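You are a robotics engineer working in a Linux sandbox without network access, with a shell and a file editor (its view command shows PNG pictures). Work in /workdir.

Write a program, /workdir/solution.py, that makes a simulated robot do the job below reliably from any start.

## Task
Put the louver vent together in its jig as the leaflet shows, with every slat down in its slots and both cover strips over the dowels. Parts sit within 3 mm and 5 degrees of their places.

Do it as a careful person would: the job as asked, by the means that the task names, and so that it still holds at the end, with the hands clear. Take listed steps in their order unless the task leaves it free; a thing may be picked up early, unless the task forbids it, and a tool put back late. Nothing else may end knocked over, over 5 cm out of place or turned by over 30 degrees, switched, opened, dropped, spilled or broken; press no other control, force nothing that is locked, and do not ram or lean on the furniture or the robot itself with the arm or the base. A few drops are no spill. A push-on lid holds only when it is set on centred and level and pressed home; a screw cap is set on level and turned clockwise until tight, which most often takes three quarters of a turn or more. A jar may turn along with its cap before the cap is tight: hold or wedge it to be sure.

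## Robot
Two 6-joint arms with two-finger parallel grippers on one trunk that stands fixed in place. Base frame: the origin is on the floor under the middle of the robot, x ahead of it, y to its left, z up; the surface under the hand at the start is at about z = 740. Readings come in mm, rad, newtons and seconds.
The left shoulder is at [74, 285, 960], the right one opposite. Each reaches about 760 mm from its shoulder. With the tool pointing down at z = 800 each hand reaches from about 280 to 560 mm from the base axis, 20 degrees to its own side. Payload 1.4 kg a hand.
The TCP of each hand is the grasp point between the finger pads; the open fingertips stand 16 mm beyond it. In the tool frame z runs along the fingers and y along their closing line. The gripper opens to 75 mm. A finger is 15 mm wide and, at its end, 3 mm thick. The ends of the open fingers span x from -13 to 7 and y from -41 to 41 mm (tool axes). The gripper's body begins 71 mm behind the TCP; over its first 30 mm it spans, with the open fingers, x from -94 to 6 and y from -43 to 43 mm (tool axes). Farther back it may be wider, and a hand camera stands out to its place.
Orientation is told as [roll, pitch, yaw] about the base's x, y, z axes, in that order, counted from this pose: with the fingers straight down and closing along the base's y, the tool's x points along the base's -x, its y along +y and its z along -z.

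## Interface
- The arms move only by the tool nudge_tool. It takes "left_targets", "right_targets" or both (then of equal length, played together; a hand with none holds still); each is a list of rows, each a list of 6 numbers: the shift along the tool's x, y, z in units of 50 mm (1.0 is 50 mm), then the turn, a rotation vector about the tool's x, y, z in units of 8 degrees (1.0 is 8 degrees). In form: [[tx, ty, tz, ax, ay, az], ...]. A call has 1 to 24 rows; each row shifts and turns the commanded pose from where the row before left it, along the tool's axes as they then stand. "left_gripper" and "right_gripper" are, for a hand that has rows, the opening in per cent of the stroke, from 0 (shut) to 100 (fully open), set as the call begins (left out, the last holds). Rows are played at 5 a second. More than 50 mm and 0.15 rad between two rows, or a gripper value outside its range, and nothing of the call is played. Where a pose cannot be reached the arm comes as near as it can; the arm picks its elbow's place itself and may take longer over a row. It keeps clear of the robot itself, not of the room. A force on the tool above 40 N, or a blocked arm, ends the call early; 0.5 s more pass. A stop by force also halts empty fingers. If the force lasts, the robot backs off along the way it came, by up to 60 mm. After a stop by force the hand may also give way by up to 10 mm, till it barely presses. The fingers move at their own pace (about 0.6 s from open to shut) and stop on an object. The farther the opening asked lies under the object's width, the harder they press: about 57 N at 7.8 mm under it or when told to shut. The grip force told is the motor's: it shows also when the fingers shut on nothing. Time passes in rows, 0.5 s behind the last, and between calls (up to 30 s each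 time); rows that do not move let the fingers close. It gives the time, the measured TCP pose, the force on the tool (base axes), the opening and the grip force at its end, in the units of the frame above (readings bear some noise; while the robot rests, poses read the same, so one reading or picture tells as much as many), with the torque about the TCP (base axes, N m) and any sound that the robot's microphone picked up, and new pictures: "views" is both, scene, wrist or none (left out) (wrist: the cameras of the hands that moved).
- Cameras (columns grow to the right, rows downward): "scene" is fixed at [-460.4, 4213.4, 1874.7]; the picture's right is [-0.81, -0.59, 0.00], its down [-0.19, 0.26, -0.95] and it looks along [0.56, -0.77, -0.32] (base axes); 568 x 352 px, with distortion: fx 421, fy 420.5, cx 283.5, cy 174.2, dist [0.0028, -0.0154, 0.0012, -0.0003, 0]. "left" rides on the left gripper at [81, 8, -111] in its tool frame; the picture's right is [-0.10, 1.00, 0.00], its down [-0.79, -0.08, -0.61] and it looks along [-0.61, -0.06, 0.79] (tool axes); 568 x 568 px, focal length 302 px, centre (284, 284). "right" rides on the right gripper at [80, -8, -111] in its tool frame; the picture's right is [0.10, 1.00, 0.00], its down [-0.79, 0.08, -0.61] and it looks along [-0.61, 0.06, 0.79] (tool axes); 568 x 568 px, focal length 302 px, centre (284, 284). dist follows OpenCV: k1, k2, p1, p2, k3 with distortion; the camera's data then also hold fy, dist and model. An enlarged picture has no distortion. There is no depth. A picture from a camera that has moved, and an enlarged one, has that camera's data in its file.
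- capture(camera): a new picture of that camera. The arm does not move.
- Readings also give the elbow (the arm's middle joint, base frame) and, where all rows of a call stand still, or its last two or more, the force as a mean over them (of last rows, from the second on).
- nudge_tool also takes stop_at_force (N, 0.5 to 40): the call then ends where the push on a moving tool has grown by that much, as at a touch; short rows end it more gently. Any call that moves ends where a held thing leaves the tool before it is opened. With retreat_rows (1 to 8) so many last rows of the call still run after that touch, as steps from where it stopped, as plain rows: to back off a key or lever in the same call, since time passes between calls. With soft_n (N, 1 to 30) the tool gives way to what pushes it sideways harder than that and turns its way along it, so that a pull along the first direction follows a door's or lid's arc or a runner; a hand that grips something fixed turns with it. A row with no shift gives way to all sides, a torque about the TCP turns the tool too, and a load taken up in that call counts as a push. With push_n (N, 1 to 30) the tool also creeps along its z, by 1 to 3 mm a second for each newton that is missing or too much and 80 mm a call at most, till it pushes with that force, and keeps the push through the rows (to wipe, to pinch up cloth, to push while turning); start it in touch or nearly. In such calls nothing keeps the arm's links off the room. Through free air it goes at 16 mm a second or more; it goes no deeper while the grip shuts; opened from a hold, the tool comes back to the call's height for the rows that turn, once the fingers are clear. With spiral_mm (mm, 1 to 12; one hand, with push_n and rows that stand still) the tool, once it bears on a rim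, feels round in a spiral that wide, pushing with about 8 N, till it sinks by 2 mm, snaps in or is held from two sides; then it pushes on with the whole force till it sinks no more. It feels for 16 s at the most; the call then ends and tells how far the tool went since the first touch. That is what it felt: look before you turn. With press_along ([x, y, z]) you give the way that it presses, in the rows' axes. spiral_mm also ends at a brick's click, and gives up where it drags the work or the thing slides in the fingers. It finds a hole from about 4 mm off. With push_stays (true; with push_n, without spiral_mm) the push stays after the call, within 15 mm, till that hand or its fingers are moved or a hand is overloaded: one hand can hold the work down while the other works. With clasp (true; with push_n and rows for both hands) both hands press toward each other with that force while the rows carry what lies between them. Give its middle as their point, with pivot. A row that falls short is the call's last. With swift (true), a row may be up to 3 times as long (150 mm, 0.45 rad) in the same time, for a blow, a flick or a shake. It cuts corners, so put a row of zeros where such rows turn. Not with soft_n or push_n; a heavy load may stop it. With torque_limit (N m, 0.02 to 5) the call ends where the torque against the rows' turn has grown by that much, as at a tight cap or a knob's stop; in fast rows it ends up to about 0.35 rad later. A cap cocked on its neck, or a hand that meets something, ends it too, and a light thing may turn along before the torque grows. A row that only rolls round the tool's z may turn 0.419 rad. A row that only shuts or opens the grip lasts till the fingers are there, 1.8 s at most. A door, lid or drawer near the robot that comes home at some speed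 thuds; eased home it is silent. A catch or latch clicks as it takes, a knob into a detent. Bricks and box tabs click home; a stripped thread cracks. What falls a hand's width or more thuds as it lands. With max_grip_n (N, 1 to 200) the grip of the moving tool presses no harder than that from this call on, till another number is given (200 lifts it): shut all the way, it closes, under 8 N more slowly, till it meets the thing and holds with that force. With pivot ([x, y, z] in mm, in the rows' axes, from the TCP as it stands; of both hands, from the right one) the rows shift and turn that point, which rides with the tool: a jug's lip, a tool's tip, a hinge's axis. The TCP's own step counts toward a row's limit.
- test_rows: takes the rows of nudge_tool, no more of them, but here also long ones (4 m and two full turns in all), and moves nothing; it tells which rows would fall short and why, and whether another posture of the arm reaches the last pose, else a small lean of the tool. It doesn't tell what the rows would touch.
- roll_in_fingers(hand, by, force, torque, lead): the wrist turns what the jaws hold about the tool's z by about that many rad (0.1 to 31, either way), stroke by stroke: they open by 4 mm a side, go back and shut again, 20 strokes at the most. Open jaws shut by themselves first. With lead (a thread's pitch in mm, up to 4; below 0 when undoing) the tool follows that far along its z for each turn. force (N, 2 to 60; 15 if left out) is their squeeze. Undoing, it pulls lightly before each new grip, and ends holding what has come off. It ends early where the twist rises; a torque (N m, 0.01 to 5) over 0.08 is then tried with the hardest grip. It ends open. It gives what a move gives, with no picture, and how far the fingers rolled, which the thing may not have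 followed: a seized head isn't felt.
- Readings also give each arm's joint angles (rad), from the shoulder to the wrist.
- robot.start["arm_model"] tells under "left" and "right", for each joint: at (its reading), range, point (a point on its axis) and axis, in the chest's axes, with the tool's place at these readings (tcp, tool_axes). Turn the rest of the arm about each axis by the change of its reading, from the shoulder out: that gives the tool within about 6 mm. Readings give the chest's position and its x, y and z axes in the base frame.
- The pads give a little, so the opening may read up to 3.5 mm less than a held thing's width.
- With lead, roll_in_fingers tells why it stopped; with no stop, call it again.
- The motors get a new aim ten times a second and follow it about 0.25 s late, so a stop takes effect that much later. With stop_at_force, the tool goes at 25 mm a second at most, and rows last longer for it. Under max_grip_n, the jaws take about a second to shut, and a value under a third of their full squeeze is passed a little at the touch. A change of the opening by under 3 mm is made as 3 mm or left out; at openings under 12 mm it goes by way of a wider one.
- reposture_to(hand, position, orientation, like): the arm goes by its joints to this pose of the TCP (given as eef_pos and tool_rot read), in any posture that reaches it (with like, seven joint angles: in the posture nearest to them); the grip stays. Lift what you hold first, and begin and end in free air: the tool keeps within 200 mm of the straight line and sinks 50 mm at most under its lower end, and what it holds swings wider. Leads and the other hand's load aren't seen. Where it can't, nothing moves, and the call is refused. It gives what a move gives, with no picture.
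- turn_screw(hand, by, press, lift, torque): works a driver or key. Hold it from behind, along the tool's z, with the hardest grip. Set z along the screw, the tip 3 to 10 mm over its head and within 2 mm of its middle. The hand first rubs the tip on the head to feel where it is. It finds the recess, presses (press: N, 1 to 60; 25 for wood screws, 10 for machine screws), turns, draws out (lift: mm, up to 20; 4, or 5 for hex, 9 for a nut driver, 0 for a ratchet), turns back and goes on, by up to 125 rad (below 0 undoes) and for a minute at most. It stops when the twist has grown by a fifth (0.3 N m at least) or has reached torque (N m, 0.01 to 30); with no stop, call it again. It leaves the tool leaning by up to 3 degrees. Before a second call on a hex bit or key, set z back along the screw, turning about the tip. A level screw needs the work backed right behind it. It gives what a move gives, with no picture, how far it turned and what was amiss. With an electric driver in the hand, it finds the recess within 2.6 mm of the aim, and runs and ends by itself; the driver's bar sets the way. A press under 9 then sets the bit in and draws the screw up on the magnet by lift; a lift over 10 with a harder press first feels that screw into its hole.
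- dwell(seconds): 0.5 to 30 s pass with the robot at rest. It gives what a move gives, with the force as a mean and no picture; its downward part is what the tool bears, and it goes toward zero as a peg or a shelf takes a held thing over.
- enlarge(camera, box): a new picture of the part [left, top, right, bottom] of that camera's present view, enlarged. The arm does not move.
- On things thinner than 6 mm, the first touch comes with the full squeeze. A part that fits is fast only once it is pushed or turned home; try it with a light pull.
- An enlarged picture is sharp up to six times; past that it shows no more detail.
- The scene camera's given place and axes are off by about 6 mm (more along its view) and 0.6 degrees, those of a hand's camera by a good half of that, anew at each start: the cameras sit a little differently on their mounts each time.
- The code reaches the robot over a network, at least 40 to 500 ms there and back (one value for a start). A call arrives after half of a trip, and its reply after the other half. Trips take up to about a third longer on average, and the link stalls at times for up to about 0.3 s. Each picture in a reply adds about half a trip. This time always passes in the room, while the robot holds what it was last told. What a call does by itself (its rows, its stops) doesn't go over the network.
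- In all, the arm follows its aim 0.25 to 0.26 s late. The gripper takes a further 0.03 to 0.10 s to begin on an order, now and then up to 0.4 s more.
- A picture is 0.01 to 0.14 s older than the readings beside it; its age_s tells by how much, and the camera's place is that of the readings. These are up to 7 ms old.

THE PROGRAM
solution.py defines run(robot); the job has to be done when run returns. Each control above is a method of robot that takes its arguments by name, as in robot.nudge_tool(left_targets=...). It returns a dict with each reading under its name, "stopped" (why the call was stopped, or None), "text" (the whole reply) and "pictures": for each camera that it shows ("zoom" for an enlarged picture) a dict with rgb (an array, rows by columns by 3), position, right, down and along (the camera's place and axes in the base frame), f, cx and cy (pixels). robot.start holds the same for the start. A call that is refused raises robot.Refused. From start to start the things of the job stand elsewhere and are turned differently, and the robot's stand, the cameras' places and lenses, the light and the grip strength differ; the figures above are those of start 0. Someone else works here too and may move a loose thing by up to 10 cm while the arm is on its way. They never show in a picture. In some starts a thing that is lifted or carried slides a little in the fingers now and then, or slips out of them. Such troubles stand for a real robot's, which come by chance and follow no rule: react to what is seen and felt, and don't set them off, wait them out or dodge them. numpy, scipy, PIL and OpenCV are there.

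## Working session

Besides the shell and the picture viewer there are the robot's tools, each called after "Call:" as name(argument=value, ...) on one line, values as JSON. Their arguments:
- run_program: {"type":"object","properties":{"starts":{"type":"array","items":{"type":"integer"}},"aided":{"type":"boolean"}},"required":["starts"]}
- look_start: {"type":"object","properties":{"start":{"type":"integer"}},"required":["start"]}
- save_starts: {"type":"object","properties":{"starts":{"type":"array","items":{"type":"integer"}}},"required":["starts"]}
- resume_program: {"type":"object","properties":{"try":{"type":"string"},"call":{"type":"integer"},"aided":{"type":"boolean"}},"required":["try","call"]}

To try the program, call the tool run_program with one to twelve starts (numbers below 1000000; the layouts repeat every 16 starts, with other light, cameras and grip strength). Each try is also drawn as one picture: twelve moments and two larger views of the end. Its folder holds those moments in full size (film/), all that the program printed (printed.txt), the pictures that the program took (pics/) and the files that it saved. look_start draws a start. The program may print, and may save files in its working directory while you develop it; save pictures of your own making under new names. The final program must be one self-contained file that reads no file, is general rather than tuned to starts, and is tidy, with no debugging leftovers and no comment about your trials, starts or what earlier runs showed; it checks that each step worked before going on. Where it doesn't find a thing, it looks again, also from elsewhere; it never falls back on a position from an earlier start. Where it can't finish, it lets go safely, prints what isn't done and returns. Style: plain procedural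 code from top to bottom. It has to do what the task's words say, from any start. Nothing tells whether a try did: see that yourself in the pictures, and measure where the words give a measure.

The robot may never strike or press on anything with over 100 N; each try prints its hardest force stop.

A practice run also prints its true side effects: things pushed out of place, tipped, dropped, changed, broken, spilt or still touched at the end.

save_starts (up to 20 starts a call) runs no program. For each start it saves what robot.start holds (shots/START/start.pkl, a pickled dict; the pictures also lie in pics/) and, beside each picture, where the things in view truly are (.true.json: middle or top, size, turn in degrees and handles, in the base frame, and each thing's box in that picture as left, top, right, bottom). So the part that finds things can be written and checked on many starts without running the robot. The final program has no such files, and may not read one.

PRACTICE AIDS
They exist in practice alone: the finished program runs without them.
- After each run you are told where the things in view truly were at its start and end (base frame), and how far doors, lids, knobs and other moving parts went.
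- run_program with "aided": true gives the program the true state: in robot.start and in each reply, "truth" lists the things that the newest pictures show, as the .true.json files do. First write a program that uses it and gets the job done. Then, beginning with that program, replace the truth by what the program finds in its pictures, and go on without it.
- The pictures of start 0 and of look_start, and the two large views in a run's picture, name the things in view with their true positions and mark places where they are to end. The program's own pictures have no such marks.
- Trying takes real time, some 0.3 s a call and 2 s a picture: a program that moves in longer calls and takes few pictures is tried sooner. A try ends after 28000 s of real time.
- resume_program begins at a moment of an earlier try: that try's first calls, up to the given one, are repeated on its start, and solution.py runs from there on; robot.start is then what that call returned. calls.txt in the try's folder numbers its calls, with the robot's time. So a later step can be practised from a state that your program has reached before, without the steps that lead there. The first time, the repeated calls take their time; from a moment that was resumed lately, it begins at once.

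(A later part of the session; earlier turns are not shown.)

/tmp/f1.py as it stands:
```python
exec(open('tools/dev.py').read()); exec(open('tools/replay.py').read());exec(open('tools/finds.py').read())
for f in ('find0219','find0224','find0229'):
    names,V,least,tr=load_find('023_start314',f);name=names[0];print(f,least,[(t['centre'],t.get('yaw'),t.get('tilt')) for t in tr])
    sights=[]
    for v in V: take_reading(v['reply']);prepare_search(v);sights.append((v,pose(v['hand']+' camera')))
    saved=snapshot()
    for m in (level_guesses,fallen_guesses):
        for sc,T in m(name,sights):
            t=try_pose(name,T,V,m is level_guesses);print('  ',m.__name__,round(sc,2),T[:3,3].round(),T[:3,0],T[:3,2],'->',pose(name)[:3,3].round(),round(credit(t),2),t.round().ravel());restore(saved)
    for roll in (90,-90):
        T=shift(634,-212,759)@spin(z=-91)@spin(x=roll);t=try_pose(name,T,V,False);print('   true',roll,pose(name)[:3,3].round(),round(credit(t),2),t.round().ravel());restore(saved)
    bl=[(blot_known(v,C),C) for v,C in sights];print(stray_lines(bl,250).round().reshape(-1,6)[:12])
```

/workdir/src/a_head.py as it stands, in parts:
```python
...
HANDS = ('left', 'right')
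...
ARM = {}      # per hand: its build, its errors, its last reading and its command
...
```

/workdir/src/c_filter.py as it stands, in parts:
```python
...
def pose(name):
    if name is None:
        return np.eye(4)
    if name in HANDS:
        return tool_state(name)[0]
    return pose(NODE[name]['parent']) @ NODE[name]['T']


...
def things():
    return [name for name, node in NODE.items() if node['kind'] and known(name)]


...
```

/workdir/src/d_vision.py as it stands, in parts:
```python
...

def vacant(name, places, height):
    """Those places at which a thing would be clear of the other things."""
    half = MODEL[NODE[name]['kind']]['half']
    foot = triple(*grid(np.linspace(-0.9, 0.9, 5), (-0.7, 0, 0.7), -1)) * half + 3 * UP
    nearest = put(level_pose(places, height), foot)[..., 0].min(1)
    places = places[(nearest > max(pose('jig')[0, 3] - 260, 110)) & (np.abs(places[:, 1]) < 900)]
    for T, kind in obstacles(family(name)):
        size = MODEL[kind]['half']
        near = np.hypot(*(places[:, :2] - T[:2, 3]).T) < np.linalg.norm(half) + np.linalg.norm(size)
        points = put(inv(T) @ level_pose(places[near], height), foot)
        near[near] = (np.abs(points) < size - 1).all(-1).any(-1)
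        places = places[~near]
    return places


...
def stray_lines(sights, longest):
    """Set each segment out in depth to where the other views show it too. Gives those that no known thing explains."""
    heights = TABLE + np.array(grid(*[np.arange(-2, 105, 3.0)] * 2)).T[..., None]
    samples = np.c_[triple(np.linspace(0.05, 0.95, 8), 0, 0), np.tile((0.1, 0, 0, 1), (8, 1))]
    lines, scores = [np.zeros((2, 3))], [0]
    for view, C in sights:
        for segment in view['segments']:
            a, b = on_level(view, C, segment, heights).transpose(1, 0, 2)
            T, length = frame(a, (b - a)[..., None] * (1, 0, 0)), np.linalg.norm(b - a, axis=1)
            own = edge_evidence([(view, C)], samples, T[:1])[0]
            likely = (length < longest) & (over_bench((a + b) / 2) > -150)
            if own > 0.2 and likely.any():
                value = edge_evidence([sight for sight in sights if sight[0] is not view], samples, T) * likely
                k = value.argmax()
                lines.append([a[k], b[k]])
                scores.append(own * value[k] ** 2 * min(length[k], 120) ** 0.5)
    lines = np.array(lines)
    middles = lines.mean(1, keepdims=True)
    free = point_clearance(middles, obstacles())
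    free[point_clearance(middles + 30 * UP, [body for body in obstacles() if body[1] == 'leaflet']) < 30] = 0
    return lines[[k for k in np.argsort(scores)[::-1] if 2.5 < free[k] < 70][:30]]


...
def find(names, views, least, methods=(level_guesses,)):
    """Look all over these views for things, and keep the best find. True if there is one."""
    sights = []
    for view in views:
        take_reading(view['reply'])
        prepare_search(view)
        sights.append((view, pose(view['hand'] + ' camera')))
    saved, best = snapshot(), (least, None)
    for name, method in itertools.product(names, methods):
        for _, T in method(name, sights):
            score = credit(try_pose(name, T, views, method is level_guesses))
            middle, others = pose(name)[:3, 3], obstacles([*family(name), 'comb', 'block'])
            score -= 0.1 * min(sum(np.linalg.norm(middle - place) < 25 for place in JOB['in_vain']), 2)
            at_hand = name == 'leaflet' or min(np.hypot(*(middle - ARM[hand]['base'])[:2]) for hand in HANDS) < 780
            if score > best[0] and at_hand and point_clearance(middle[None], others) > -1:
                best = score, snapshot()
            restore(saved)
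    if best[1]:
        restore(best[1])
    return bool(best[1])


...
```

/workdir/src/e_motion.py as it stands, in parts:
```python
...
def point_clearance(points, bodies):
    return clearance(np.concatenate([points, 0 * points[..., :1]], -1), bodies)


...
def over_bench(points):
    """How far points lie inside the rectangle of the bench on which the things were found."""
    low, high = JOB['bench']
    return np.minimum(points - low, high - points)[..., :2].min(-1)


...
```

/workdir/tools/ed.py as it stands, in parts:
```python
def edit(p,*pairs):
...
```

```bash
cd /workdir; cat src/a_head.py; grep -n "def over_bench" -A8 src/*.py
```

```text
"""Put the louver vent together in its jig.

The hand cameras measure everything. Edge models of the parts are fitted to each picture, and one
Kalman filter holds the poses of the parts together with the errors of both arms. Grasps, views and
paths are chosen from the arm model. Lengths are in mm, poses are 4 x 4 matrices in the base frame.
"""
import contextlib
import itertools

import cv2
import numpy as np
from scipy.ndimage import gaussian_filter1d
from scipy.sparse.csgraph import dijkstra
from scipy.spatial import ConvexHull
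from scipy.spatial.distance import cdist
from scipy.spatial.transform import Rotation

HANDS = ('left', 'right')
OTHER = {'left': 'right', 'right': 'left'}
TABLE = 740.0
STROKE = 75.0
UP = np.array([0.0, 0.0, 1.0])

JOB = {}      # the robot, the filter's covariance and the random generator
ARM = {}      # per hand: its build, its errors, its last reading and its command
NODE = {}     # per frame in the filter: its parent, its pose there and its place in the covariance
MODEL = {}    # per kind of thing: edges, solids and size


# ---------------------------------------------------------------- poses

def unit(v):
    v = np.asarray(v, float)
    return v / np.maximum(np.linalg.norm(v, axis=-1, keepdims=True), 1e-12)


def turn(v):
    v = np.asarray(v, float)
    return Rotation.from_rotvec(v.reshape(-1, 3)).as_matrix().reshape(v.shape + (3,))


def frame(p=(0, 0, 0), R=np.eye(3)):
    p, R = np.asarray(p, float), np.asarray(R, float)
    T = np.zeros(np.broadcast_shapes(p.shape[:-1], R.shape[:-2]) + (4, 4))
    T[..., :3, :3], T[..., :3, 3], T[..., 3, 3] = R, p, 1
    return T


def triple(x, y, z):
    return np.stack(np.broadcast_arrays(x, y, z), -1).astype(float)


def shift(x=0, y=0, z=0):
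    return frame(triple(x, y, z))


def spin(x=0, y=0, z=0):
    """A pure turn by a rotation vector in degrees."""
    return frame(R=turn(np.radians(triple(x, y, z))))


def inv(T):
    R = np.swapaxes(T[..., :3, :3], -1, -2)
    return frame(-(R @ T[..., :3, 3:])[..., 0], R)


def put(T, points):
    return np.asarray(points, float) @ np.swapaxes(T[..., :3, :3], -1, -2) + T[..., None, :3, 3]


def twist(d):
    return frame(d[..., :3], turn(d[..., 3:]))


def untwist(T):
    return np.r_[T[:3, 3], Rotation.from_matrix(T[:3, :3]).as_rotvec()]


def adjoint(T):
    R = T[:3, :3]
    return np.block([[R, np.cross(T[:3, 3], R.T).T], [np.zeros((3, 3)), R]])


def gap(A, B):
    """Distance in mm and angle in degrees between two poses."""
    d = untwist(inv(A) @ B)
    return np.linalg.norm(d[:3]), np.degrees(np.linalg.norm(d[3:]))


def spread(mm, degrees):
    return np.r_[np.broadcast_to(mm, 3), np.radians(np.broadcast_to(degrees, 3))]


def grid(*axes):
    return [g.ravel() for g in np.meshgrid(*axes, indexing='ij')]


# ---------------------------------------------------------------- arm model

# Balls round the hand, as rows of centre and radius in the tool frame: palm, wrist, camera and fingers.
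PALM_BALLS = np.array([(x, y, -78, 34) for x in (-68, -44, -20) for y in (-30, 30)]
                      + [(-44, 0, -120, 52), (25, 0, -122, 24), (58, 0, -122, 24), (86, 0, -120, 28)], float)
OWN_BALLS = np.vstack([PALM_BALLS[[0, 1, 4, 5, 6]], (86, 0, -124, 38), (-10, 0, -10, 38)])
TRUNK_EDGE = (137, 866)                           # x and z of the trunk's upper front edge
STIFFNESS = np.array([80, 80, 80, 10, 10, 10])    # N m per rad


def learn_arm(start, hand):
    """Read the link lengths and joint ranges from the robot's own description."""
    told = start['arm_model'][hand]
    used = [0, 1, 3, 4, 5, 6]
    points = np.array(told['point'])[used] + start['chest position']
    axes = unit(np.array(told['axis'])[used])
    T = frame(np.add(told['tcp'], start['chest position']),
              Rotation.from_matrix(np.array(told['tool_axes']).T).as_matrix())
    wrist = points[5] + axes[5] * ((points[4] - points[5]) @ axes[5])
    arm = ARM[hand] = dict(
        base=points[0] * [1, 1, 0],
        shoulder=(np.linalg.norm(points[1, :2] - points[0, :2]), points[1, 2]),
        links=np.linalg.norm(np.diff(np.vstack([points[1:4], wrist]), axis=0), axis=1),
        wrist=put(inv(T), [wrist])[0], errors=np.zeros(12), holds=None, misses=0, trail=[], jammed=False)
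    at = angles(hand, T)[0]
    sign = np.sign((forward(hand, at)[2] * axes).sum(1))
    ends = at[:, None] + sign[:, None] * (np.array(told['range'])[used] - np.array(told['at'])[used, None])
    arm['low'], arm['high'] = ends.min(1), ends.max(1)


def angles(hand, T):
    """Joint angles for tool poses, and by how many mm the arm could still stretch."""
    arm = ARM[hand]
    upper, fore, last = arm['links']
    x, y, z = T[..., :3, 0], T[..., :3, 1], T[..., :3, 2]
    wrist = T[..., :3, 3] + T[..., :3, :3] @ arm['wrist'] - arm['base']
    out = unit(wrist * [1, 1, 0])
    side = np.cross(UP, out)
    lean = np.arcsin(np.clip((z * side).sum(-1), -1, 1))
    dip = np.pi / 2 - np.arctan2((z * out).sum(-1), -z[..., 2])
    r = (wrist * out).sum(-1) - arm['shoulder'][0] - last * np.cos(dip)
    h = wrist[..., 2] - arm['shoulder'][1] + last * np.sin(dip)
    span = np.hypot(r, h)
    bend = np.arccos(np.clip((span ** 2 - upper ** 2 - fore ** 2) / (2 * upper * fore), -1, 1))
    lift = -np.arctan2(h, r) - np.arctan2(fore * np.sin(bend), upper + fore * np.cos(bend))
    roll = np.arctan2((x * side).sum(-1), (y * side).sum(-1))
    a = np.stack([np.arctan2(out[..., 1], out[..., 0]), lift, bend, dip - lift - bend, lean, roll], -1)
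    return a, upper + fore - span


def forward(hand, a):
    """Tool pose, a point on each joint's axis and those axes, for joint angles."""
    arm = ARM[hand]
    out = triple(np.cos(a[..., 0]), np.sin(a[..., 0]), 0)
    side = np.cross(UP, out)
    points = [arm['base'] + 0 * out, arm['base'] + out * arm['shoulder'][0] + UP * arm['shoulder'][1]]
    for k, length in enumerate(arm['links']):
        dip = a[..., 1:k + 2].sum(-1, keepdims=True)
        link = out * np.cos(dip) - UP * np.sin(dip)
        points.append(points[-1] + length * link)
    lean, roll = a[..., 4:5], a[..., 5:6]
    z = link * np.cos(lean) + side * np.sin(lean)
    across = side * np.cos(lean) - link * np.sin(lean)
    y = across * np.cos(roll) - np.cross(across, z) * np.sin(roll)
    R = np.stack([np.cross(y, z), y, z], -1)
    axes = np.stack([UP + 0 * out, side, side, side, np.cross(link, side), z], -2)
    return frame(points[-1] - R @ arm['wrist'], R), np.stack(points + points[-1:], -2), axes


def weight_torques(hand, a):
    """Rough torque of the arm's own weight on each joint, in N m."""
    T, points, axes = forward(hand, a)
    centres = [(points[..., k, :] + points[..., k + 1, :]) / 2 for k in (1, 2, 3, 4)]
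    centres.append(put(T, [(-25, 0, -85)])[..., 0, :])
    torques = np.zeros(a.shape)
    for k, (centre, kg) in enumerate(zip(centres, (1.3, 1.0, 0.45, 0.4, 0.75))):
        moment = np.cross(centre[..., None, :] - points, -UP * kg * 0.00981)
        torques[..., :k + 2] += (moment * axes).sum(-1)[..., :k + 2]
    return torques


def joint_errors(hand, a):
    errors = ARM[hand]['errors']
    return errors[:6] + errors[6:] * weight_torques(hand, a)


def true_pose(hand, a):
    """Where the tool truly is when the joints read a; also the joints' points and axes."""
    base = NODE[hand + ' base']['T']
    T, points, axes = forward(hand, a + joint_errors(hand, a))
    return base @ T @ NODE[hand + ' play']['T'], put(base, points), axes @ base[:3, :3].T


def own_room(hand, a):
    """How far a hand stays from where the robot would stop it for its trunk or the arm's own shoulder."""
    T, points, _ = forward(hand, a)
    centres, radii = put(T, OWN_BALLS[:, :3]), OWN_BALLS[:, 3]
    trunk, wrist = (np.linalg.norm(np.maximum(p[..., ::2] - TRUNK_EDGE, 0), axis=-1)
                    for p in (centres, points[..., 3:5, :]))
    out = centres - points[..., 1:2, :]
    upper = unit(points[..., 2:3, :] - points[..., 1:2, :])
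    arm = np.linalg.norm(out - upper * np.maximum((out * upper).sum(-1, keepdims=True), 0), axis=-1) - 42
    foot = np.linalg.norm(np.maximum(np.abs(centres - ARM[hand]['base']) - UP * 960, 0), axis=-1) - 56
    return np.minimum((np.min([trunk, arm, foot], 0) - radii).min(-1), wrist.min(-1) - 80) - JOB['shyness']


def solve(hand, T):
    """The joint readings that truly put the tool at T, and the room left to the arm's limits."""
    arm = ARM[hand]
    a, stretch = angles(hand, inv(NODE[hand + ' base']['T']) @ T @ inv(NODE[hand + ' play']['T']))
    a = a - joint_errors(hand, a)
    upper, fore = arm['links'][:2]
    span = np.sqrt(upper ** 2 + fore ** 2 + 2 * upper * fore * np.cos(np.maximum(a[..., 2], 0)))
    limits = 100 * np.minimum(a - arm['low'], arm['high'] - a)[..., [0, 1, 3, 4, 5]].min(-1) - 6
    folded = 100 * (arm['high'][2] - a[..., 2]) - 10
    return a, np.min([stretch - 5, upper + fore - span - 5, limits, folded, own_room(hand, a) - 2], 0)
src/e_motion.py:79:def over_bench(points):
src/e_motion.py-80-    """How far points lie inside the rectangle of the bench on which the things were found."""
src/e_motion.py-81-    low, high = JOB['bench']
src/e_motion.py-82-    return np.minimum(points - low, high - points)[..., :2].min(-1)
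src/e_motion.py-83-
src/e_motion.py-84-
src/e_motion.py-85-def postures_between(hand, start, goal, wide, count=300):
src/e_motion.py-86-    """Random postures near the way between two; in half of them the tool keeps the tilt of the nearer end."""
src/e_motion.py-87-    rng = JOB['rng']
```

```bash
cd /workdir; cat src/h_job.py
```

```text
# ---------------------------------------------------------------- taking and placing
# The way into each seat, in the seat's frame: rows of x, then y and z of the end that goes in first
# and y and z of the other end. Each part feels along what it meets, so the rows overshoot a little.

STILE_WAY = (168, [(4, -4, 32, -4, 32), (4, -4, 18, -4, 28), (4, -4, 7, -4, 18), (-3.5, -4, 7, -4, 18),
                   (-3.5, -4, 6.5, -4, 6.5), (0, 3.5, 6, 3.5, 6), (0, 1.5, 0, 1.5, 0)])
WAY_IN = {
    'near stile': STILE_WAY, 'far stile': STILE_WAY,
    'rail': (82, [(3.5, 4, 45, 4, 45), (3.5, 4, 26, 4, 33), (3.5, 4, 14.5, 4, 23), (-3.5, 4, 14.5, 4, 23),
                  (-3.5, 4, 14, 4, 14), (0, -3.5, 14, -3.5, 14), (0, -1, 0, -1, 0)]),
    'dowel': (100, [(0, 0, 55, 0, 55), (0, 0, 42, 0, 42), (0, 0, 35, 0, 35)]),
    'slat': (87, [(3.5, 14, 58, 14, 58), (3.5, 5, 45, 5, 56), (3.5, -1.4, 37, 3, 48), (-3, -1.5, 36, 3, 47),
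                  (-3, -1.5, 35, 3, 42.5), (-3, -1.5, 34, -1.5, 36), (0, -0.5, 26, -0.5, 26), (0, 0, 0, 0, 0)]),
    'strip': (149, [(0, 0, 36, 0, 36), (0, 0, 26, 0, 26), (0, 0, 14, 0, 14), (0, 0, 0, 0, 0)])}


def way_in(kind, lift, mirrored):
    half, rows = WAY_IN[kind]
    x, y1, z1, y2, z2 = np.array(rows, float).T
    z1, z2, sign = np.maximum(z1 - lift, 0), np.maximum(z2 - lift, 0), -1 if mirrored else 1
    slope = sign * np.degrees(0.5 / half)
    return shift(sign * x, (y1 + y2) / 2, (z1 + z2) / 2) @ spin(0, slope * (z1 - z2), slope * (y2 - y1))


def borne_out(tally, least=0.42):
    return support(tally) > least and tally[1, 0] + 1.5 > 0.8 * least * tally[1, 1]


def merit(tally):
    """Like credit, but ends that are out of sight tell nothing against a fit."""
    return 0 if tally is None else credit(tally + [[0, 0], [1.5, 0]])


def refit(name, views, trials, about=np.eye(4), loose=None):
    """Fit a thing anew from each start and doubt, both told in the frame about. Gives the best tally borne out."""
    saved, before, best = snapshot(), marks(name, NODE[name]['T']), (0, None, None)
    for k, (start, doubt) in enumerate(trials):
        for order in (views, views[::-1])[:len(views) if k else 1]:
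            NODE[name]['T'] = NODE[name]['T'] @ about @ start @ inv(about)
            loosen(loose or name, doubt, about)
            tallies = [measure_all(view, [name])[name] for view in order]
            tally, agreed = sum(tallies), all(met + 2 > 0.36 * sought for (met, sought), _ in tallies)
            moved = np.linalg.norm(marks(name, NODE[name]['T']) - before, axis=1).mean()
            score = merit(tally) - 0.02 * min(k, 4) - 0.012 * min(moved, 8) / len(views)
            shown = (tally[0, 0] > 9 or moved < 5) and (tally[1, 0] > 6 or moved < 26)    # a long move needs more proof
            if borne_out(tally) and agreed and shown and score > best[0]:
                best = score, snapshot(), tally
            restore(saved)
        if best[0] > 0.7:
            break
    if best[1]:
        restore(best[1])
    take_reading(views[-1]['reply'])
    return best[2]


def refit_in_hand(name, views):
    """A held part can slide on the pads, across them or along itself, and swing about them."""
    T = NODE[name]['T']
    trials = [(shift(), spread((mm, 0.1, mm), (0.2 + mm / 10, degrees, 0.2)))
              for mm, degrees in ((0.7, 0.7), (4, 4), (13, 11))]
    if NODE[name]['kind'] == 'dowel':
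        trials = trials[:len(views) + 1]
    else:
        along, across = (axis * (1, 0, 1) for axis in (T[:3, 0], np.cross(T[:3, 0], (0, 1, 0))))
        trials += [(frame(across * mm), spread((6, 0.3, 6), (1.5, 7, 0.2))) for mm in (16, -16)]
        for step in (1, -1, 2, -2, 3, -3):
            trials.append((frame(along * 28 * step), trials[2][1]))
            trials.append((spin(y=22 * step), spread((8, 0.3, 8), (1.5, 10, 0.2))))
    return refit(name, views, trials, inv(T) @ PADS)


def views_on(hand, name, points=()):
    """This hand's view as it stands, enlarged too if the part is small in it; its neighbours are fitted."""
    views = [take_view(hand)]
    neighbours(name, views[0])
    for view in close_view(views[0], np.vstack([marks(name), *points])):
        neighbours(name, view)
        views = [view]
    return views


def lose(name):
    set_node(name, 'jig', inv(pose('jig')) @ pose(name), spread(1, 0.5))
    NODE[name]['known'] = False


def forget(name):
    """Take a thing as lost. A slat or dowel in its holder is at first taken to have been moved with that."""
    holder = NODE[name]['parent']
    if holder in ('comb', 'block') and JOB['missed'].count(name) < 2:
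        NODE[holder]['known'] = False
        JOB['missed'].append(name)
    else:
        JOB['in_vain'].append(pose(name)[:3, 3])
        lose(name)


def let_go(hand, width):
    """Open the fingers; the part is then taken to be where they held it."""
    name = ARM[hand]['holds']
    set_node(name, 'jig', inv(pose('jig')) @ pose(name), spread(1, 0.5))
    ARM[hand]['holds'] = None
    set_grip(hand, max(width, 13))


def still_there(hand, name):
    """Look whether a part lies where it lay. A bar's end has to be seen, if need be from elsewhere."""
    holder, views = NODE[name]['parent'], views_on(hand, name)
    if holder in HANDS:
        return refit_in_hand(name, views) is not None
    trials, loose = [(shift(), spread(0.7, 0.3)), (shift(), spread(3, 1.5))], name if holder == 'jig' else holder
    tally = refit(name, views, trials, loose=loose)
    if tally is None or tally[1, 1] < 4:
        go(hand, choose_view(hand, [marks(name)], [pose(name)[:3, 0]], [pose(hand + ' camera')[:3, 3]]))
        tally = refit(name, views_on(hand, name), trials, loose=loose)
    if tally is None:
        forget(name)
    return tally is not None


def take(leg):
    """Look at the part from just over it, grip it and lift it."""
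    hand, name = leg['hand'], leg['name']
    holder, kind = NODE[name]['parent'], NODE[name]['kind']
    aloft, way = holder in HANDS, way_out(name)

    def tool(mm):
        return within_reach(hand, back_off(pose(name) @ leg['approach'], mm, way))

    go(hand, tool(70), leg['opening'])
    if not still_there(hand, name):
        raise Setback(f'the {name} was not where it had been')
    if gap(pose(hand), tool(70))[0] > 25:
        go(hand, tool(70))
    settle(hand, tool(30), within=1.5)
    thin_and_flat = holder == 'jig' and MODEL[kind]['half'].min() < 6 and np.ptp(marks(name)[:, 2]) < 30
    glide(hand, [pose(name) @ leg['approach'] @ shift(z=2.5 * thin_and_flat)], 5, jiggle=0.5)
    set_grip(hand, 0)
    if not -4.2 < ARM[hand]['width'] - leg['width'] < 8:
        set_grip(hand, leg['opening'])
        glide(hand, [back_off(pose(hand), 60, way)])
        if not aloft:
            forget(name)
        raise Setback(f'the fingers missed the {name}')
    askew = min(gap(leg['approach'], S @ leg['grasp'])[1] for S in symmetries(kind)) / 10
    set_node(name, hand, inv(leg['grasp']), spread(0.3, 0.5))
    loosen(name, spread((1.5 + askew, 0, 1.5 + askew), (0.5, 1 + askew, 0.3)), leg['grasp'] @ PADS)
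    ARM[hand].update(holds=name, misses=0)
    if aloft:
        ARM[holder]['holds'] = None
        set_grip(holder, ARM[holder]['width'] + 20)
        glide(holder, [back_off(pose(holder), 55, None)])
    else:
        start = pose(hand)
        glide(hand, [back_off(start, 28, way)], 4, jiggle=0.5)
        glide(hand, [within_reach(hand, back_off(start, 70, way))])
    if kind not in ('slat', 'dowel'):
        refit_in_hand(name, [take_view(hand)])


def leave(leg):
    """Bring the held part to its stopover: hold it out to the other hand, or set it on the table."""
    hand, name = leg['hand'], leg['name']
    T = leg['stopover'] @ leg['grasp']
    if leg['aloft']:
        go(hand, T)
        settle(hand, T)
        return
    go(hand, back_off(T, 40))
    refit_in_hand(name, [view_of(OTHER[hand], [marks(name)], [pose(name)[:3, 0], UP])])
    T = leg['stopover'] @ inv(NODE[name]['T'])
    settle(hand, back_off(T, 20))
    glide(hand, [back_off(T, -8)], 3)
    let_go(hand, leg['width'] + 18)
    glide(hand, [back_off(T, 60)])


def surroundings(seat):
    """Points of the jig and of the seated parts close to a seat."""
    points = np.vstack([put(pose(n), MODEL[NODE[n]['kind']]['edges'][:, :3]) for n in ['jig'] + JOB['seated']])
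    local = put(inv(seat_frame(seat) @ seat['fit']), points)
    close = (np.abs(local) < MODEL[seat['kind']]['half'] + 25).all(1)
    near = np.flatnonzero(close & (points[:, 2] > TABLE + BOARD + 5))
    return points[near[::len(near) // 60 + 1]]


def both_views(hand, name, seat):
    """What the two hands see of a part at its seat, the watching hand first."""
    return views_on(OTHER[hand], name, [surroundings(seat)]) + views_on(hand, name, [surroundings(seat)])


def off_seat(name, seat, part=None):
    """How far the two ends of a part lie from their places, in the seat's axes."""
    half = MODEL[seat['kind']]['half'][0]
    ends = triple([-half, half], 0, 0)
    have = put(inv(seat_frame(seat)) @ pose(name), ends)
    want = put(seat['fit'] if part is None else part, ends)
    return min((have - want, have[::-1] - want), key=np.linalg.norm)


def height_over(leg, seat):
    """How far a part stands over the place at which it is to be let go."""
    return off_seat(leg['name'], seat, leg['part'])[:, 2].mean()


def tool_at(leg, seat, offset):
    """The tool's pose that holds the part so far off the place at which it is to be let go."""
    return seat_frame(seat) @ offset @ leg['part'] @ inv(NODE[leg['name']]['T'])


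def work_in(leg, seat, way):
    """Take a loose-fitting part along its way in, pushing while it hangs back. True if it went in."""
    hand, name, out = leg['hand'], leg['name'], seat_frame(seat)[:3, 2]

    def work_to(offsets, forces):
        glide(hand, tool_at(leg, seat, offsets), 1.5, 0.5, push=-out * forces[0])
        for newtons in (*forces[1:], None):
            behind = height_over(leg, seat) - offsets[-1][2, 3]
            if behind < 1.5 or not newtons:
                return behind
            glide(hand, [tool_at(leg, seat, shift(z=behind - 2) @ offsets[-1])], 2.5, 0.7, 1.3, -out * newtons)

    if work_to(way[2:-1], [0, 2.5, 4.5]) > 3.5:
        return False
    weight = 2 * (seat['kind'] != 'slat')
    behind = work_to(way[-1:], weight + np.array([0, 3, 6, 10]))
    glide(hand, [tool_at(leg, seat, shift(z=behind))], 3, 0.5, push=-out * weight)
    refit_in_hand(name, both_views(hand, name, seat))
    return off_seat(name, seat, leg['part'])[:, 2].max() < (8 if seat['kind'] in ('slat', 'strip') else 4)


def drive_home(leg, seat):
    """Press a held dowel into its tight hole, harder each time. False if it stands beside the hole."""
    hand, high = leg['hand'], height_over(leg, seat)
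    with contextlib.suppress(Setback):
        for count, newtons in enumerate(DOWEL_PUSHES):
            glide(hand, [tool_at(leg, seat, shift(z=high - 1 - GIVE * newtons))], 8, 0.3, 0.6, -UP * newtons)
            eased = height_over(leg, seat) + GIVE * max(JOB['reply'][hand + '_wrist_force'][2], 0) + 0.5
            glide(hand, [tool_at(leg, seat, shift(z=eased))], 10, 0.3, 0.6, -UP)
            high = height_over(leg, seat)
            if count == 1 and (high > 35.5 or np.abs(off_seat(leg['name'], seat)[:, :2]).max(1).min() > 6):
                return False
            if high < 0.8 and newtons > 15:
                break
    return True


def release(leg, seat):
    hand, out = leg['hand'], seat_frame(seat)[:3, 2]
    let_go(hand, leg['release'])
    glide(hand, [frame(out * 25) @ pose(hand), frame(out * 35 + UP * 30) @ pose(hand)], 6)


def watch(hand, name, seat):
    """Take a hand's camera to a new place from which it sees the part and its seat."""
    axes = [pose(name)[:3, 0], seat_frame(seat)[:3, 2]]
    post = choose_view(hand, [marks(name), surroundings(seat)], axes, JOB['eyes'])
    JOB['eyes'].append((post @ NODE[hand + ' camera']['T'])[:3, 3])
    go(hand, post, 0)


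def put_in(leg, seat):
    """Carry the held part over its seat, work it in while the other hand watches, and let go."""
    hand, name, kind = leg['hand'], leg['name'], seat['kind']
    way = way_in(kind, leg['part'][2, 3] if kind in ('slat', 'strip') else 0, ARM[hand]['misses'] % 2)
    go(hand, tool_at(leg, seat, way[0]))
    settle(hand, tool_at(leg, seat, way[0]), within=3)
    for least in (0.6, 0.54, 0.48):
        watch(OTHER[hand], name, seat)
        if merit(refit_in_hand(name, both_views(hand, name, seat))) > least:
            break
    else:
        raise Setback(f'the {name} was not seen in the hand')
    tools = tool_at(leg, seat, way)
    if gap(pose(hand), tools[0])[0] > 12 or solve(hand, tools[-1])[1] < -4:
        raise Setback(f'the {name} had slid in the fingers')
    settle(hand, tools[1], 5)
    if kind == 'dowel':
        glide(hand, tools[2:], 1.5, 0.5)
    if not (drive_home(leg, seat) if kind == 'dowel' else work_in(leg, seat, way)):
        glide(hand, tools[1::-1], 3, jiggle=0.6)
        raise Setback(f'the {name} did not go in')
    release(leg, seat)


def drive_again(leg, seat):
    """Grip a dowel that stands too high in its hole afresh, and press it on."""
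    hand, name = leg['hand'], leg['name']
    part = seat_frame(seat) @ shift(z=height_over(leg, seat)) @ leg['part']
    T = part @ leg['grasp']
    park(OTHER[hand])
    go(hand, back_off(T, 50), leg['release'])
    settle(hand, back_off(T, 22))
    glide(hand, [T], 3, jiggle=0.5)
    set_grip(hand, 0)
    set_node(name, hand, inv(pose(hand)) @ part, spread(0.5, 0.5))
    ARM[hand]['holds'] = name
    drive_home(leg, seat)
    release(leg, seat)


def push_home(leg, seat, newtons):
    """Press a part that stands too high down into its seat with the shut fingertips."""
    hand, F, half = leg['hand'], seat_frame(seat), MODEL[seat['kind']]['half']
    high = off_seat(leg['name'], seat)[:, 2]
    along = np.clip((high[1] - high[0]) / 10, -0.6, 0.6) * half[0]
    R = (F @ leg['part'] @ leg['grasp'])[:3, :3]
    tip = (np.interp(R[:, 0] @ F[:3, 2], (-0.1, 0.1), (FINGER_FRONT, FINGER[0, 1])), 0, 16)
    over, down = (frame(put(F, [(along, 0, half[2] + z)])[0] - R @ tip, R) for z in (high.max() + 10, -2))
    go(hand, back_off(over, 30), 0)
    settle(hand, over, 6)
    glide(hand, [down], 1.5, jiggle=0.5)
    glide(hand, [pose(hand)], 2.5, 0.5, 1, -F[:3, 2] * newtons)
    glide(hand, [over, back_off(over, 40)], 6)


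def over_seat(name, seat):
    """True if a part is in line with its seat, however high it stands."""
    beside = np.abs(off_seat(name, seat)[:, :2]).max(1)
    turned = min(gap(T, pose(name))[1] for T in seat_frame(seat) @ seat['fit'] @ symmetries(seat['kind']))
    return (beside.min() if seat['kind'] == 'dowel' else beside.max()) < 4 and turned < 15


def sits(name, seat):
    return over_seat(name, seat) and off_seat(name, seat)[:, 2].max() < 2


def see_in_seat(hand, name, seat):
    """Find a part that was let go in or over its seat. If it is not seen or seems amiss, look from elsewhere."""
    F, tilt = seat_frame(seat), np.degrees(1 / MODEL[seat['kind']]['half'][0])
    trials = [(shift(z=z), spread((mm, mm, high), (1.4 if seat['kind'] == 'slat' else 2 * mm, tilt * high, tilt * mm)))
              for z, high, mm in ((-0.5, 0.7, 0.7), (4, 2.2, 0.8), (12, 4.5, 1.5), (26, 8, 3))]
    for mover in (None, OTHER[hand], hand):
        if mover:
            watch(mover, name, seat)
        views = views_on(OTHER[hand], name, [surroundings(seat)]) + views_on(hand, name)
        set_node(name, 'jig', inv(pose('jig')) @ F @ seat['fit'], spread(0.5, 0.2))
        if refit(name, views, trials, inv(seat['fit'])) is None:
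            lose(name)
        elif mover or sits(name, seat):
            return
    search(name)


def check_seat(leg, seat):
    """Look whether a part that was let go sits in its seat, and press it home if it stands proud."""
    name, dowel = leg['name'], seat['kind'] == 'dowel'
    for newtons in (3, 7, 12, None):
        see_in_seat(leg['hand'], name, seat)
        if sits(name, seat):
            seat['name'] = name
            return
        if not over_seat(name, seat):
            raise Setback(f'the {name} lies beside its seat')
        if newtons and dowel:
            drive_again(leg, seat)
        elif newtons:
            push_home(leg, seat, newtons)
    seat['leg'] = None
    raise (DeadEnd if dowel else Setback)(f'the {name} does not go down into its seat')


# ---------------------------------------------------------------- the job

def next_leg(spare, seat):
    """The best leg for a part that is in a hand, else for those astray, else for the outer ones in their holder."""
    held, astray = ([n for n in spare if NODE[n]['parent'] in places] for places in (HANDS, ['jig']))
    for anyhow in (False, False, True):
        legs = [plan_leg(name, seat, anyhow) for name in held or astray or sorted({spare[0], spare[-1]})]
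        if any(legs):
            return min(filter(None, legs), key=lambda leg: leg['cost'])
    if astray and not held:
        forget(astray[0])
    raise Setback('no way to take it was found')


def notice_drops():
    """If a part has slipped out of the fingers, take it as lost and lift the hand clear of where it may lie."""
    take_reading(JOB['robot'].dwell(seconds=0.5))
    for hand in HANDS:
        name = ARM[hand]['holds']
        if name and ARM[hand]['width'] < 1.2:
            ARM[hand]['holds'] = None
            lose(name)
            low = clearance(present_balls(hand), [])
            glide(hand, [within_reach(hand, back_off(pose(hand), max(headroom() + 20 - low, 0)))])


def put_away(hand):
    """Lower what a hand holds onto a free place of the bench, level if it can, and let go."""
    name, rng, count = ARM[hand]['holds'], JOB['rng'], 30000
    outline, tilted = corners(MODEL[NODE[name]['kind']]['half']), rng.random(count) < 0.3
    parts = np.where(tilted[:, None, None], frame(R=pose(name)[:3, :3]), spin(x=90 * rng.integers(4, size=count)))
    parts = spin(z=rng.uniform(-180, 180, count)) @ parts
    parts = shift(*rng.uniform(*JOB['bench'], (count, 3)).T[:2], TABLE - put(parts, outline)[..., 2].min(1)) @ parts
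    T = parts @ inv(NODE[name]['T'])
    costs = 3 * (reach_cost(hand, T, back_off(T, 60)) + tilted) + cdist(T[:, :3, 3], [pose(hand)[:3, 3]])[:, 0] / 300
    best = np.flatnonzero((costs < np.inf) & (over_bench(put(parts, outline)).min(1) > 0) & (T[:, 2, 2] < -0.2))
    best = best[np.argsort(costs[best])[:1200]]
    arms = balls(hand, solve(hand, back_off(T[best], 15))[0], STROKE, load_of(hand))
    room = np.minimum(clearance(arms, obstacles()), 12)
    if not (room > 5).any():
        raise Setback(f'there is no place to put the {name} down')
    T = T[best[np.argmax(np.where(room > 5, room - costs[best], -np.inf))]]
    go(hand, back_off(T, 50))
    settle(hand, back_off(T, 30), within=3)
    glide(hand, [back_off(T, -4)], 4)
    let_go(hand, ARM[hand]['width'] + 18)
    glide(hand, [back_off(T, 60)])


def advance(seat):
    """Take the next step toward filling a seat; once a part sits there, the seat gets its name."""
    notice_drops()
    for hand in HANDS:
        if ARM[hand]['holds'] and ARM[hand]['misses'] > 3:
            put_away(hand)
    spare = [name for name, node in NODE.items() if node['kind'] == seat['kind'] and name not in JOB['seated']]
    lost, leg = [name for name in spare if not known(name)], seat['leg']
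    if leg and NODE[leg['name']]['parent'] == 'jig' and over_seat(leg['name'], seat):
        check_seat(leg, seat)
    elif lost and not any(ARM[hand]['holds'] for hand in HANDS):
        search(lost[0] if NODE[lost[0]]['parent'] == 'jig' else NODE[lost[0]]['parent'])
    else:
        leg = next_leg(spare, seat)
        if 'approach' in leg:
            take(leg)
        elif 'stopover' in leg:
            leave(leg)
        else:
            seat['leg'] = leg
            put_in(leg, seat)
            check_seat(leg, seat)


def fill(seat):
    """Get a part into this seat, planning afresh after each setback."""
    JOB.update(eyes=[], setbacks=[], missed=[], in_vain=[], shyness=0)
    for _ in range(90):
        try:
            advance(seat)
        except Setback as setback:
            JOB['setbacks'].append(setback)
            for hand in HANDS:
                ARM[hand]['misses'] += 1
        if seat['name']:
            JOB['seated'].append(seat['name'])
            return
        if len(JOB['setbacks']) > 24:
            raise DeadEnd(JOB['setbacks'][-1])
    raise DeadEnd('it took too many steps')


def run(robot):
    JOB.update(robot=robot, seated=[])
    build_models()
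    start_filter(robot.start)
    seats = list_seats()
    try:
        for hand in HANDS:
            measure_fingers(make_view(hand, robot.start['pictures'][hand]))
        survey()
        for seat in seats:
            fill(seat)
    except (DeadEnd, robot.Refused) as why:
        print(f'Stopped: {why}. Not done:', ', '.join(seat['title'] for seat in seats if not seat['name']) + '.')
    take_reading(robot.dwell(seconds=0.5))
    for hand in sorted(HANDS, key=lambda hand: not ARM[hand]['holds']):
        try:
            notice_drops()
            if ARM[hand]['holds']:
                put_away(hand)
            park(hand)
        except Setback as setback:
            print(f'The {hand} hand was not drawn back: {setback}.')
```

```bash
cd /workdir; cat > /tmp/e1.py <<'EOF'
exec(open('/workdir/tools/ed.py').read())
edit('src/d_vision.py',
("""def vacant(name, places, height):
    \"\"\"Those places at which a thing would be clear of the other things.\"\"\"
""","""def at_hand(points):
    \"\"\"Which points lie near enough to an arm for a part there to be taken.\"\"\"
    return np.min([np.linalg.norm(points[..., :2] - ARM[hand]['base'][:2], axis=-1) for hand in HANDS], 0) < 780


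def vacant(name, places, height):
    \"\"\"Those places at which a thing would be clear of the other things.\"\"\"
"""),
("""    places = places[(nearest > max(pose('jig')[0, 3] - 260, 110)) & (np.abs(places[:, 1]) < 900)]
""","""    wanted = np.abs(places[:, 1]) < 900 if name == 'leaflet' else at_hand(places)
    places = places[wanted & (nearest > max(pose('jig')[0, 3] - 260, 110))]
"""),
("""(over_bench((a + b) / 2) > -150)
""","""(over_bench((a + b) / 2) > -150) & at_hand((a + b) / 2)
"""),
("""            at_hand = name == 'leaflet' or min(np.hypot(*(middle - ARM[hand]['base'])[:2]) for hand in HANDS) < 780
            if score > best[0] and at_hand and point_clearance(middle[None], others) > -1:
""","""            if score > best[0] and (name == 'leaflet' or at_hand(middle)) and point_clearance(middle[None], others) > -1:
"""))
EOF
python3 /tmp/e1.py; awk 'length>120' src/*.py; tools/build.sh >/dev/null; time python3 /tmp/f1.py
```

```text
            if score > best[0] and (name == 'leaflet' or at_hand(middle)) and point_clearance(middle[None], others) > -1:
find0219 0.62 [([634.0, -212.0, 759.0], -91.0, 90), ([788.0, -321.0, 759.0], -51.0, 0)]
   level_guesses 0.31 [ 636. -202.  759.] [0.02 1.   0.  ] [0. 0. 1.] -> [ 637. -202.  759.] 0.45 [ 96. 161.  18.  64.]
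   level_guesses 0.29 [ 678. -467.  759.] [1.   0.03 0.  ] [0. 0. 1.] -> [ 678. -467.  759.] 0.36 [26. 65.  4.  7.]
   level_guesses 0.29 [ 715. -465.  759.] [1.   0.03 0.  ] [0. 0. 1.] -> [ 715. -465.  759.] 0.28 [30. 79.  2.  8.]
   level_guesses 0.29 [ 636. -239.  759.] [0. 1. 0.] [0. 0. 1.] -> [ 636. -240.  759.] 0.41 [ 77. 142.  13.  46.]
   level_guesses 0.29 [ 788. -571.  759.] [1.   0.06 0.  ] [0. 0. 1.] -> [ 786. -571.  759.] 0.3 [29. 56.  1.  5.]
   fallen_guesses 0.72 [ 417. -235.  780.] [0.05 1.   0.01] [ 0.1  -0.01  0.99] -> [ 418. -236.  782.] 0.49 [63. 91.  7. 24.]
   fallen_guesses 0.7 [ 440. -248.  806.] [-0.05 -1.    0.02] [-0.94  0.04 -0.34] -> [ 440. -246.  806.] 0.38 [ 60. 104.   1.   6.]
   fallen_guesses 0.7 [ 440. -248.  806.] [ 0.05  1.   -0.02] [-0.94  0.04 -0.34] -> [ 439. -249.  806.] 0.41 [ 63. 102.   1.   6.]
   fallen_guesses 0.7 [ 414. -237.  803.] [0.05 1.   0.  ] [-0.92  0.05  0.39] -> [ 412. -238.  804.] 0.42 [48. 84.  3.  7.]
   fallen_guesses 0.69 [ 414. -237.  803.] [-0.05 -1.   -0.  ] [ 0.39 -0.02  0.92] -> [ 414. -238.  803.] 0.38 [46. 90.  7. 25.]
   true 90 [ 635. -215.  760.] 0.36 [ 77. 169.  10.  39.]
   true -90 [ 635. -209.  760.] 0.4 [ 73. 115.   2.  17.]
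[[ 438. -165.  765.  435. -224.  765.]
 [ 734.  -56.  840.  785.  -11.  786.]
 [ 649. -303.  786.  657.  -93.  777.]
 [ 651. -193.  783.  655.  -84.  780.]
 [ 651. -238.  783.  651. -193.  783.]
 [ 762.  -17.  819.  795.   31.  816.]
 [ 467. -211.  804.  466. -229.  804.]
 [ 498. -116.  795.  488. -297.  795.]
 [ 638.  -84.  777.  613. -119.  798.]
 [ 413. -266.  810.  417. -255.  828.]
 [ 635.  -84.  744.  619. -118.  759.]
 [ 420. -157.  813.  418. -209.  816.]]
find0224 0.55 [([634.0, -212.0, 759.0], -91.0, 90), ([788.0, -321.0, 759.0], -51.0, 0)]
   level_guesses 0.36 [ 408. -505.  759.] [-0.05  1.    0.  ] [0. 0. 1.] -> [ 407. -504.  759.] 0.27 [47. 97.  0.  0.]
   level_guesses 0.36 [ 411. -572.  759.] [-0.06  1.    0.  ] [0. 0. 1.] -> [ 411. -572.  759.] 0.3 [ 56. 104.   0.   0.]
   level_guesses 0.34 [ 411. -557.  759.] [-0.06  1.    0.  ] [0. 0. 1.] -> [ 411. -559.  759.] 0.29 [ 55. 104.   0.   0.]
   level_guesses 0.32 [ 411. -591.  759.] [-0.04  1.    0.  ] [0. 0. 1.] -> [ 411. -591.  759.] 0.28 [49. 98.  0.  0.]
   level_guesses 0.32 [ 409. -540.  759.] [-0.05  1.    0.  ] [0. 0. 1.] -> [ 410. -540.  759.] 0.29 [ 54. 104.   0.   0.]
   fallen_guesses 0.74 [ 410. -249.  776.] [ 0.05  1.   -0.01] [-0.28  0.02  0.96] -> [ 410. -248.  774.] 0.46 [ 98. 164.   9.  29.]
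   fallen_guesses 0.69 [ 454. -353.  822.] [-1.   -0.04 -0.01] [-0.01  0.47 -0.88] -> [ 457. -353.  822.] 0.41 [ 93. 147.   2.  12.]
   fallen_guesses 0.69 [ 454. -353.  822.] [1.   0.04 0.01] [-0.01  0.47 -0.88] -> [ 457. -353.  822.] 0.41 [ 93. 147.   2.  12.]
   fallen_guesses 0.66 [ 416. -152.  776.] [-0.04 -1.    0.  ] [ 0.37 -0.02  0.93] -> [ 418. -154.  775.] 0.43 [111. 212.  23.  71.]
   fallen_guesses 0.66 [ 416. -152.  776.] [ 0.04  1.   -0.  ] [ 0.37 -0.02  0.93] -> [ 418. -154.  775.] 0.43 [111. 212.  23.  71.]
   true 90 [ 635. -215.  760.] 0.34 [111. 254.  15.  65.]
   true -90 [ 636. -202.  759.] 0.69 [132. 163.  34.  56.]
[[ 439. -140.  765.  434. -254.  765.]
 [ 437. -164.  765.  435. -224.  765.]
 [ 651. -216.  783.  654. -146.  780.]
 [ 653. -302.  780.  653.  -99.  783.]
 [ 655. -194.  780.  655.  -83.  780.]
 [ 386. -122.  780.  381. -222.  780.]
 [ 797. -135.  789.  749. -107.  825.]
 [ 364. -244.  774.  379. -187.  816.]
 [ 438. -213.  786.  435. -280.  786.]
 [ 772.   -2.  813.  776.   20.  819.]
 [ 651. -238.  783.  654. -193.  780.]
 [ 798.  -49.  810.  766.  -40.  807.]]
find0229 0.5 [([634.0, -212.0, 759.0], -91.0, 90), ([788.0, -321.0, 759.0], -51.0, 0)]
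   level_guesses 0.36 [ 407. -497.  759.] [-0.05  1.    0.  ] [0. 0. 1.] -> [ 407. -497.  759.] 0.28 [ 74. 152.   0.   0.]
   level_guesses 0.36 [ 411. -571.  759.] [-0.05  1.    0.  ] [0. 0. 1.] -> [ 411. -570.  759.] 0.29 [ 73. 142.   0.   0.]
   level_guesses 0.35 [ 409. -527.  759.] [-0.05  1.    0.  ] [0. 0. 1.] -> [ 409. -525.  759.] 0.28 [ 77. 155.   0.   0.]
   level_guesses 0.34 [ 398. -384.  759.] [-0.09  1.    0.  ] [0. 0. 1.] -> [ 399. -382.  759.] 0.47 [ 94. 186.   9.  17.]
   level_guesses 0.34 [ 410. -544.  759.] [-0.05  1.    0.  ] [0. 0. 1.] -> [ 409. -543.  759.] 0.3 [ 81. 156.   0.   0.]
   fallen_guesses 0.91 [ 822. -525.  815.] [-0.19  0.83  0.52] [-0.03  0.52 -0.85] -> [ 822. -522.  816.] 0.42 [138. 230.   2.   6.]
   fallen_guesses 0.88 [ 323. -389.  805.] [0.62 0.7  0.35] [ 0.01  0.44 -0.9 ] -> [ 321. -390.  804.] 0.58 [115. 168.   4.   6.]
   fallen_guesses 0.87 [ 822. -525.  815.] [ 0.19 -0.83 -0.52] [-0.98 -0.18 -0.07] -> [ 824. -527.  815.] 0.49 [130. 214.   7.  18.]
   fallen_guesses 0.87 [ 822. -525.  815.] [-0.19  0.83  0.52] [-0.98 -0.18 -0.07] -> [ 823. -523.  817.] 0.43 [ 93. 172.   8.  23.]
   fallen_guesses 0.87 [ 819. -508.  823.] [-0.19  0.84  0.5 ] [-0.04  0.51 -0.86] -> [ 818. -502.  825.] 0.45 [144. 227.   2.   9.]
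   true 90 [ 634. -216.  759.] 0.35 [145. 324.  16.  71.]
   true -90 [ 636. -203.  759.] 0.69 [217. 273.  37.  62.]
[[ 651. -216.  783.  654. -146.  780.]
 [ 652. -193.  783.  655.  -83.  780.]
 [ 313. -146.  744.  310.  -23.  744.]
 [ 651. -302.  783.  653.  -99.  783.]
 [ 380. -145.  831.  380. -189.  810.]
 [ 791. -466.  741.  767. -347.  843.]
 [ 386. -461.  750.  425. -399.  780.]
 [ 277. -399.  777.  332. -339.  807.]
 [ 335. -249.  828.  298. -298.  801.]
 [ 386. -122.  780.  381. -222.  780.]
 [ 651. -238.  783.  651. -193.  783.]
 [ 424. -393.  783.  459. -333.  810.]]
real	0m12.138s
user	0m11.776s
sys	0m0.164s
```

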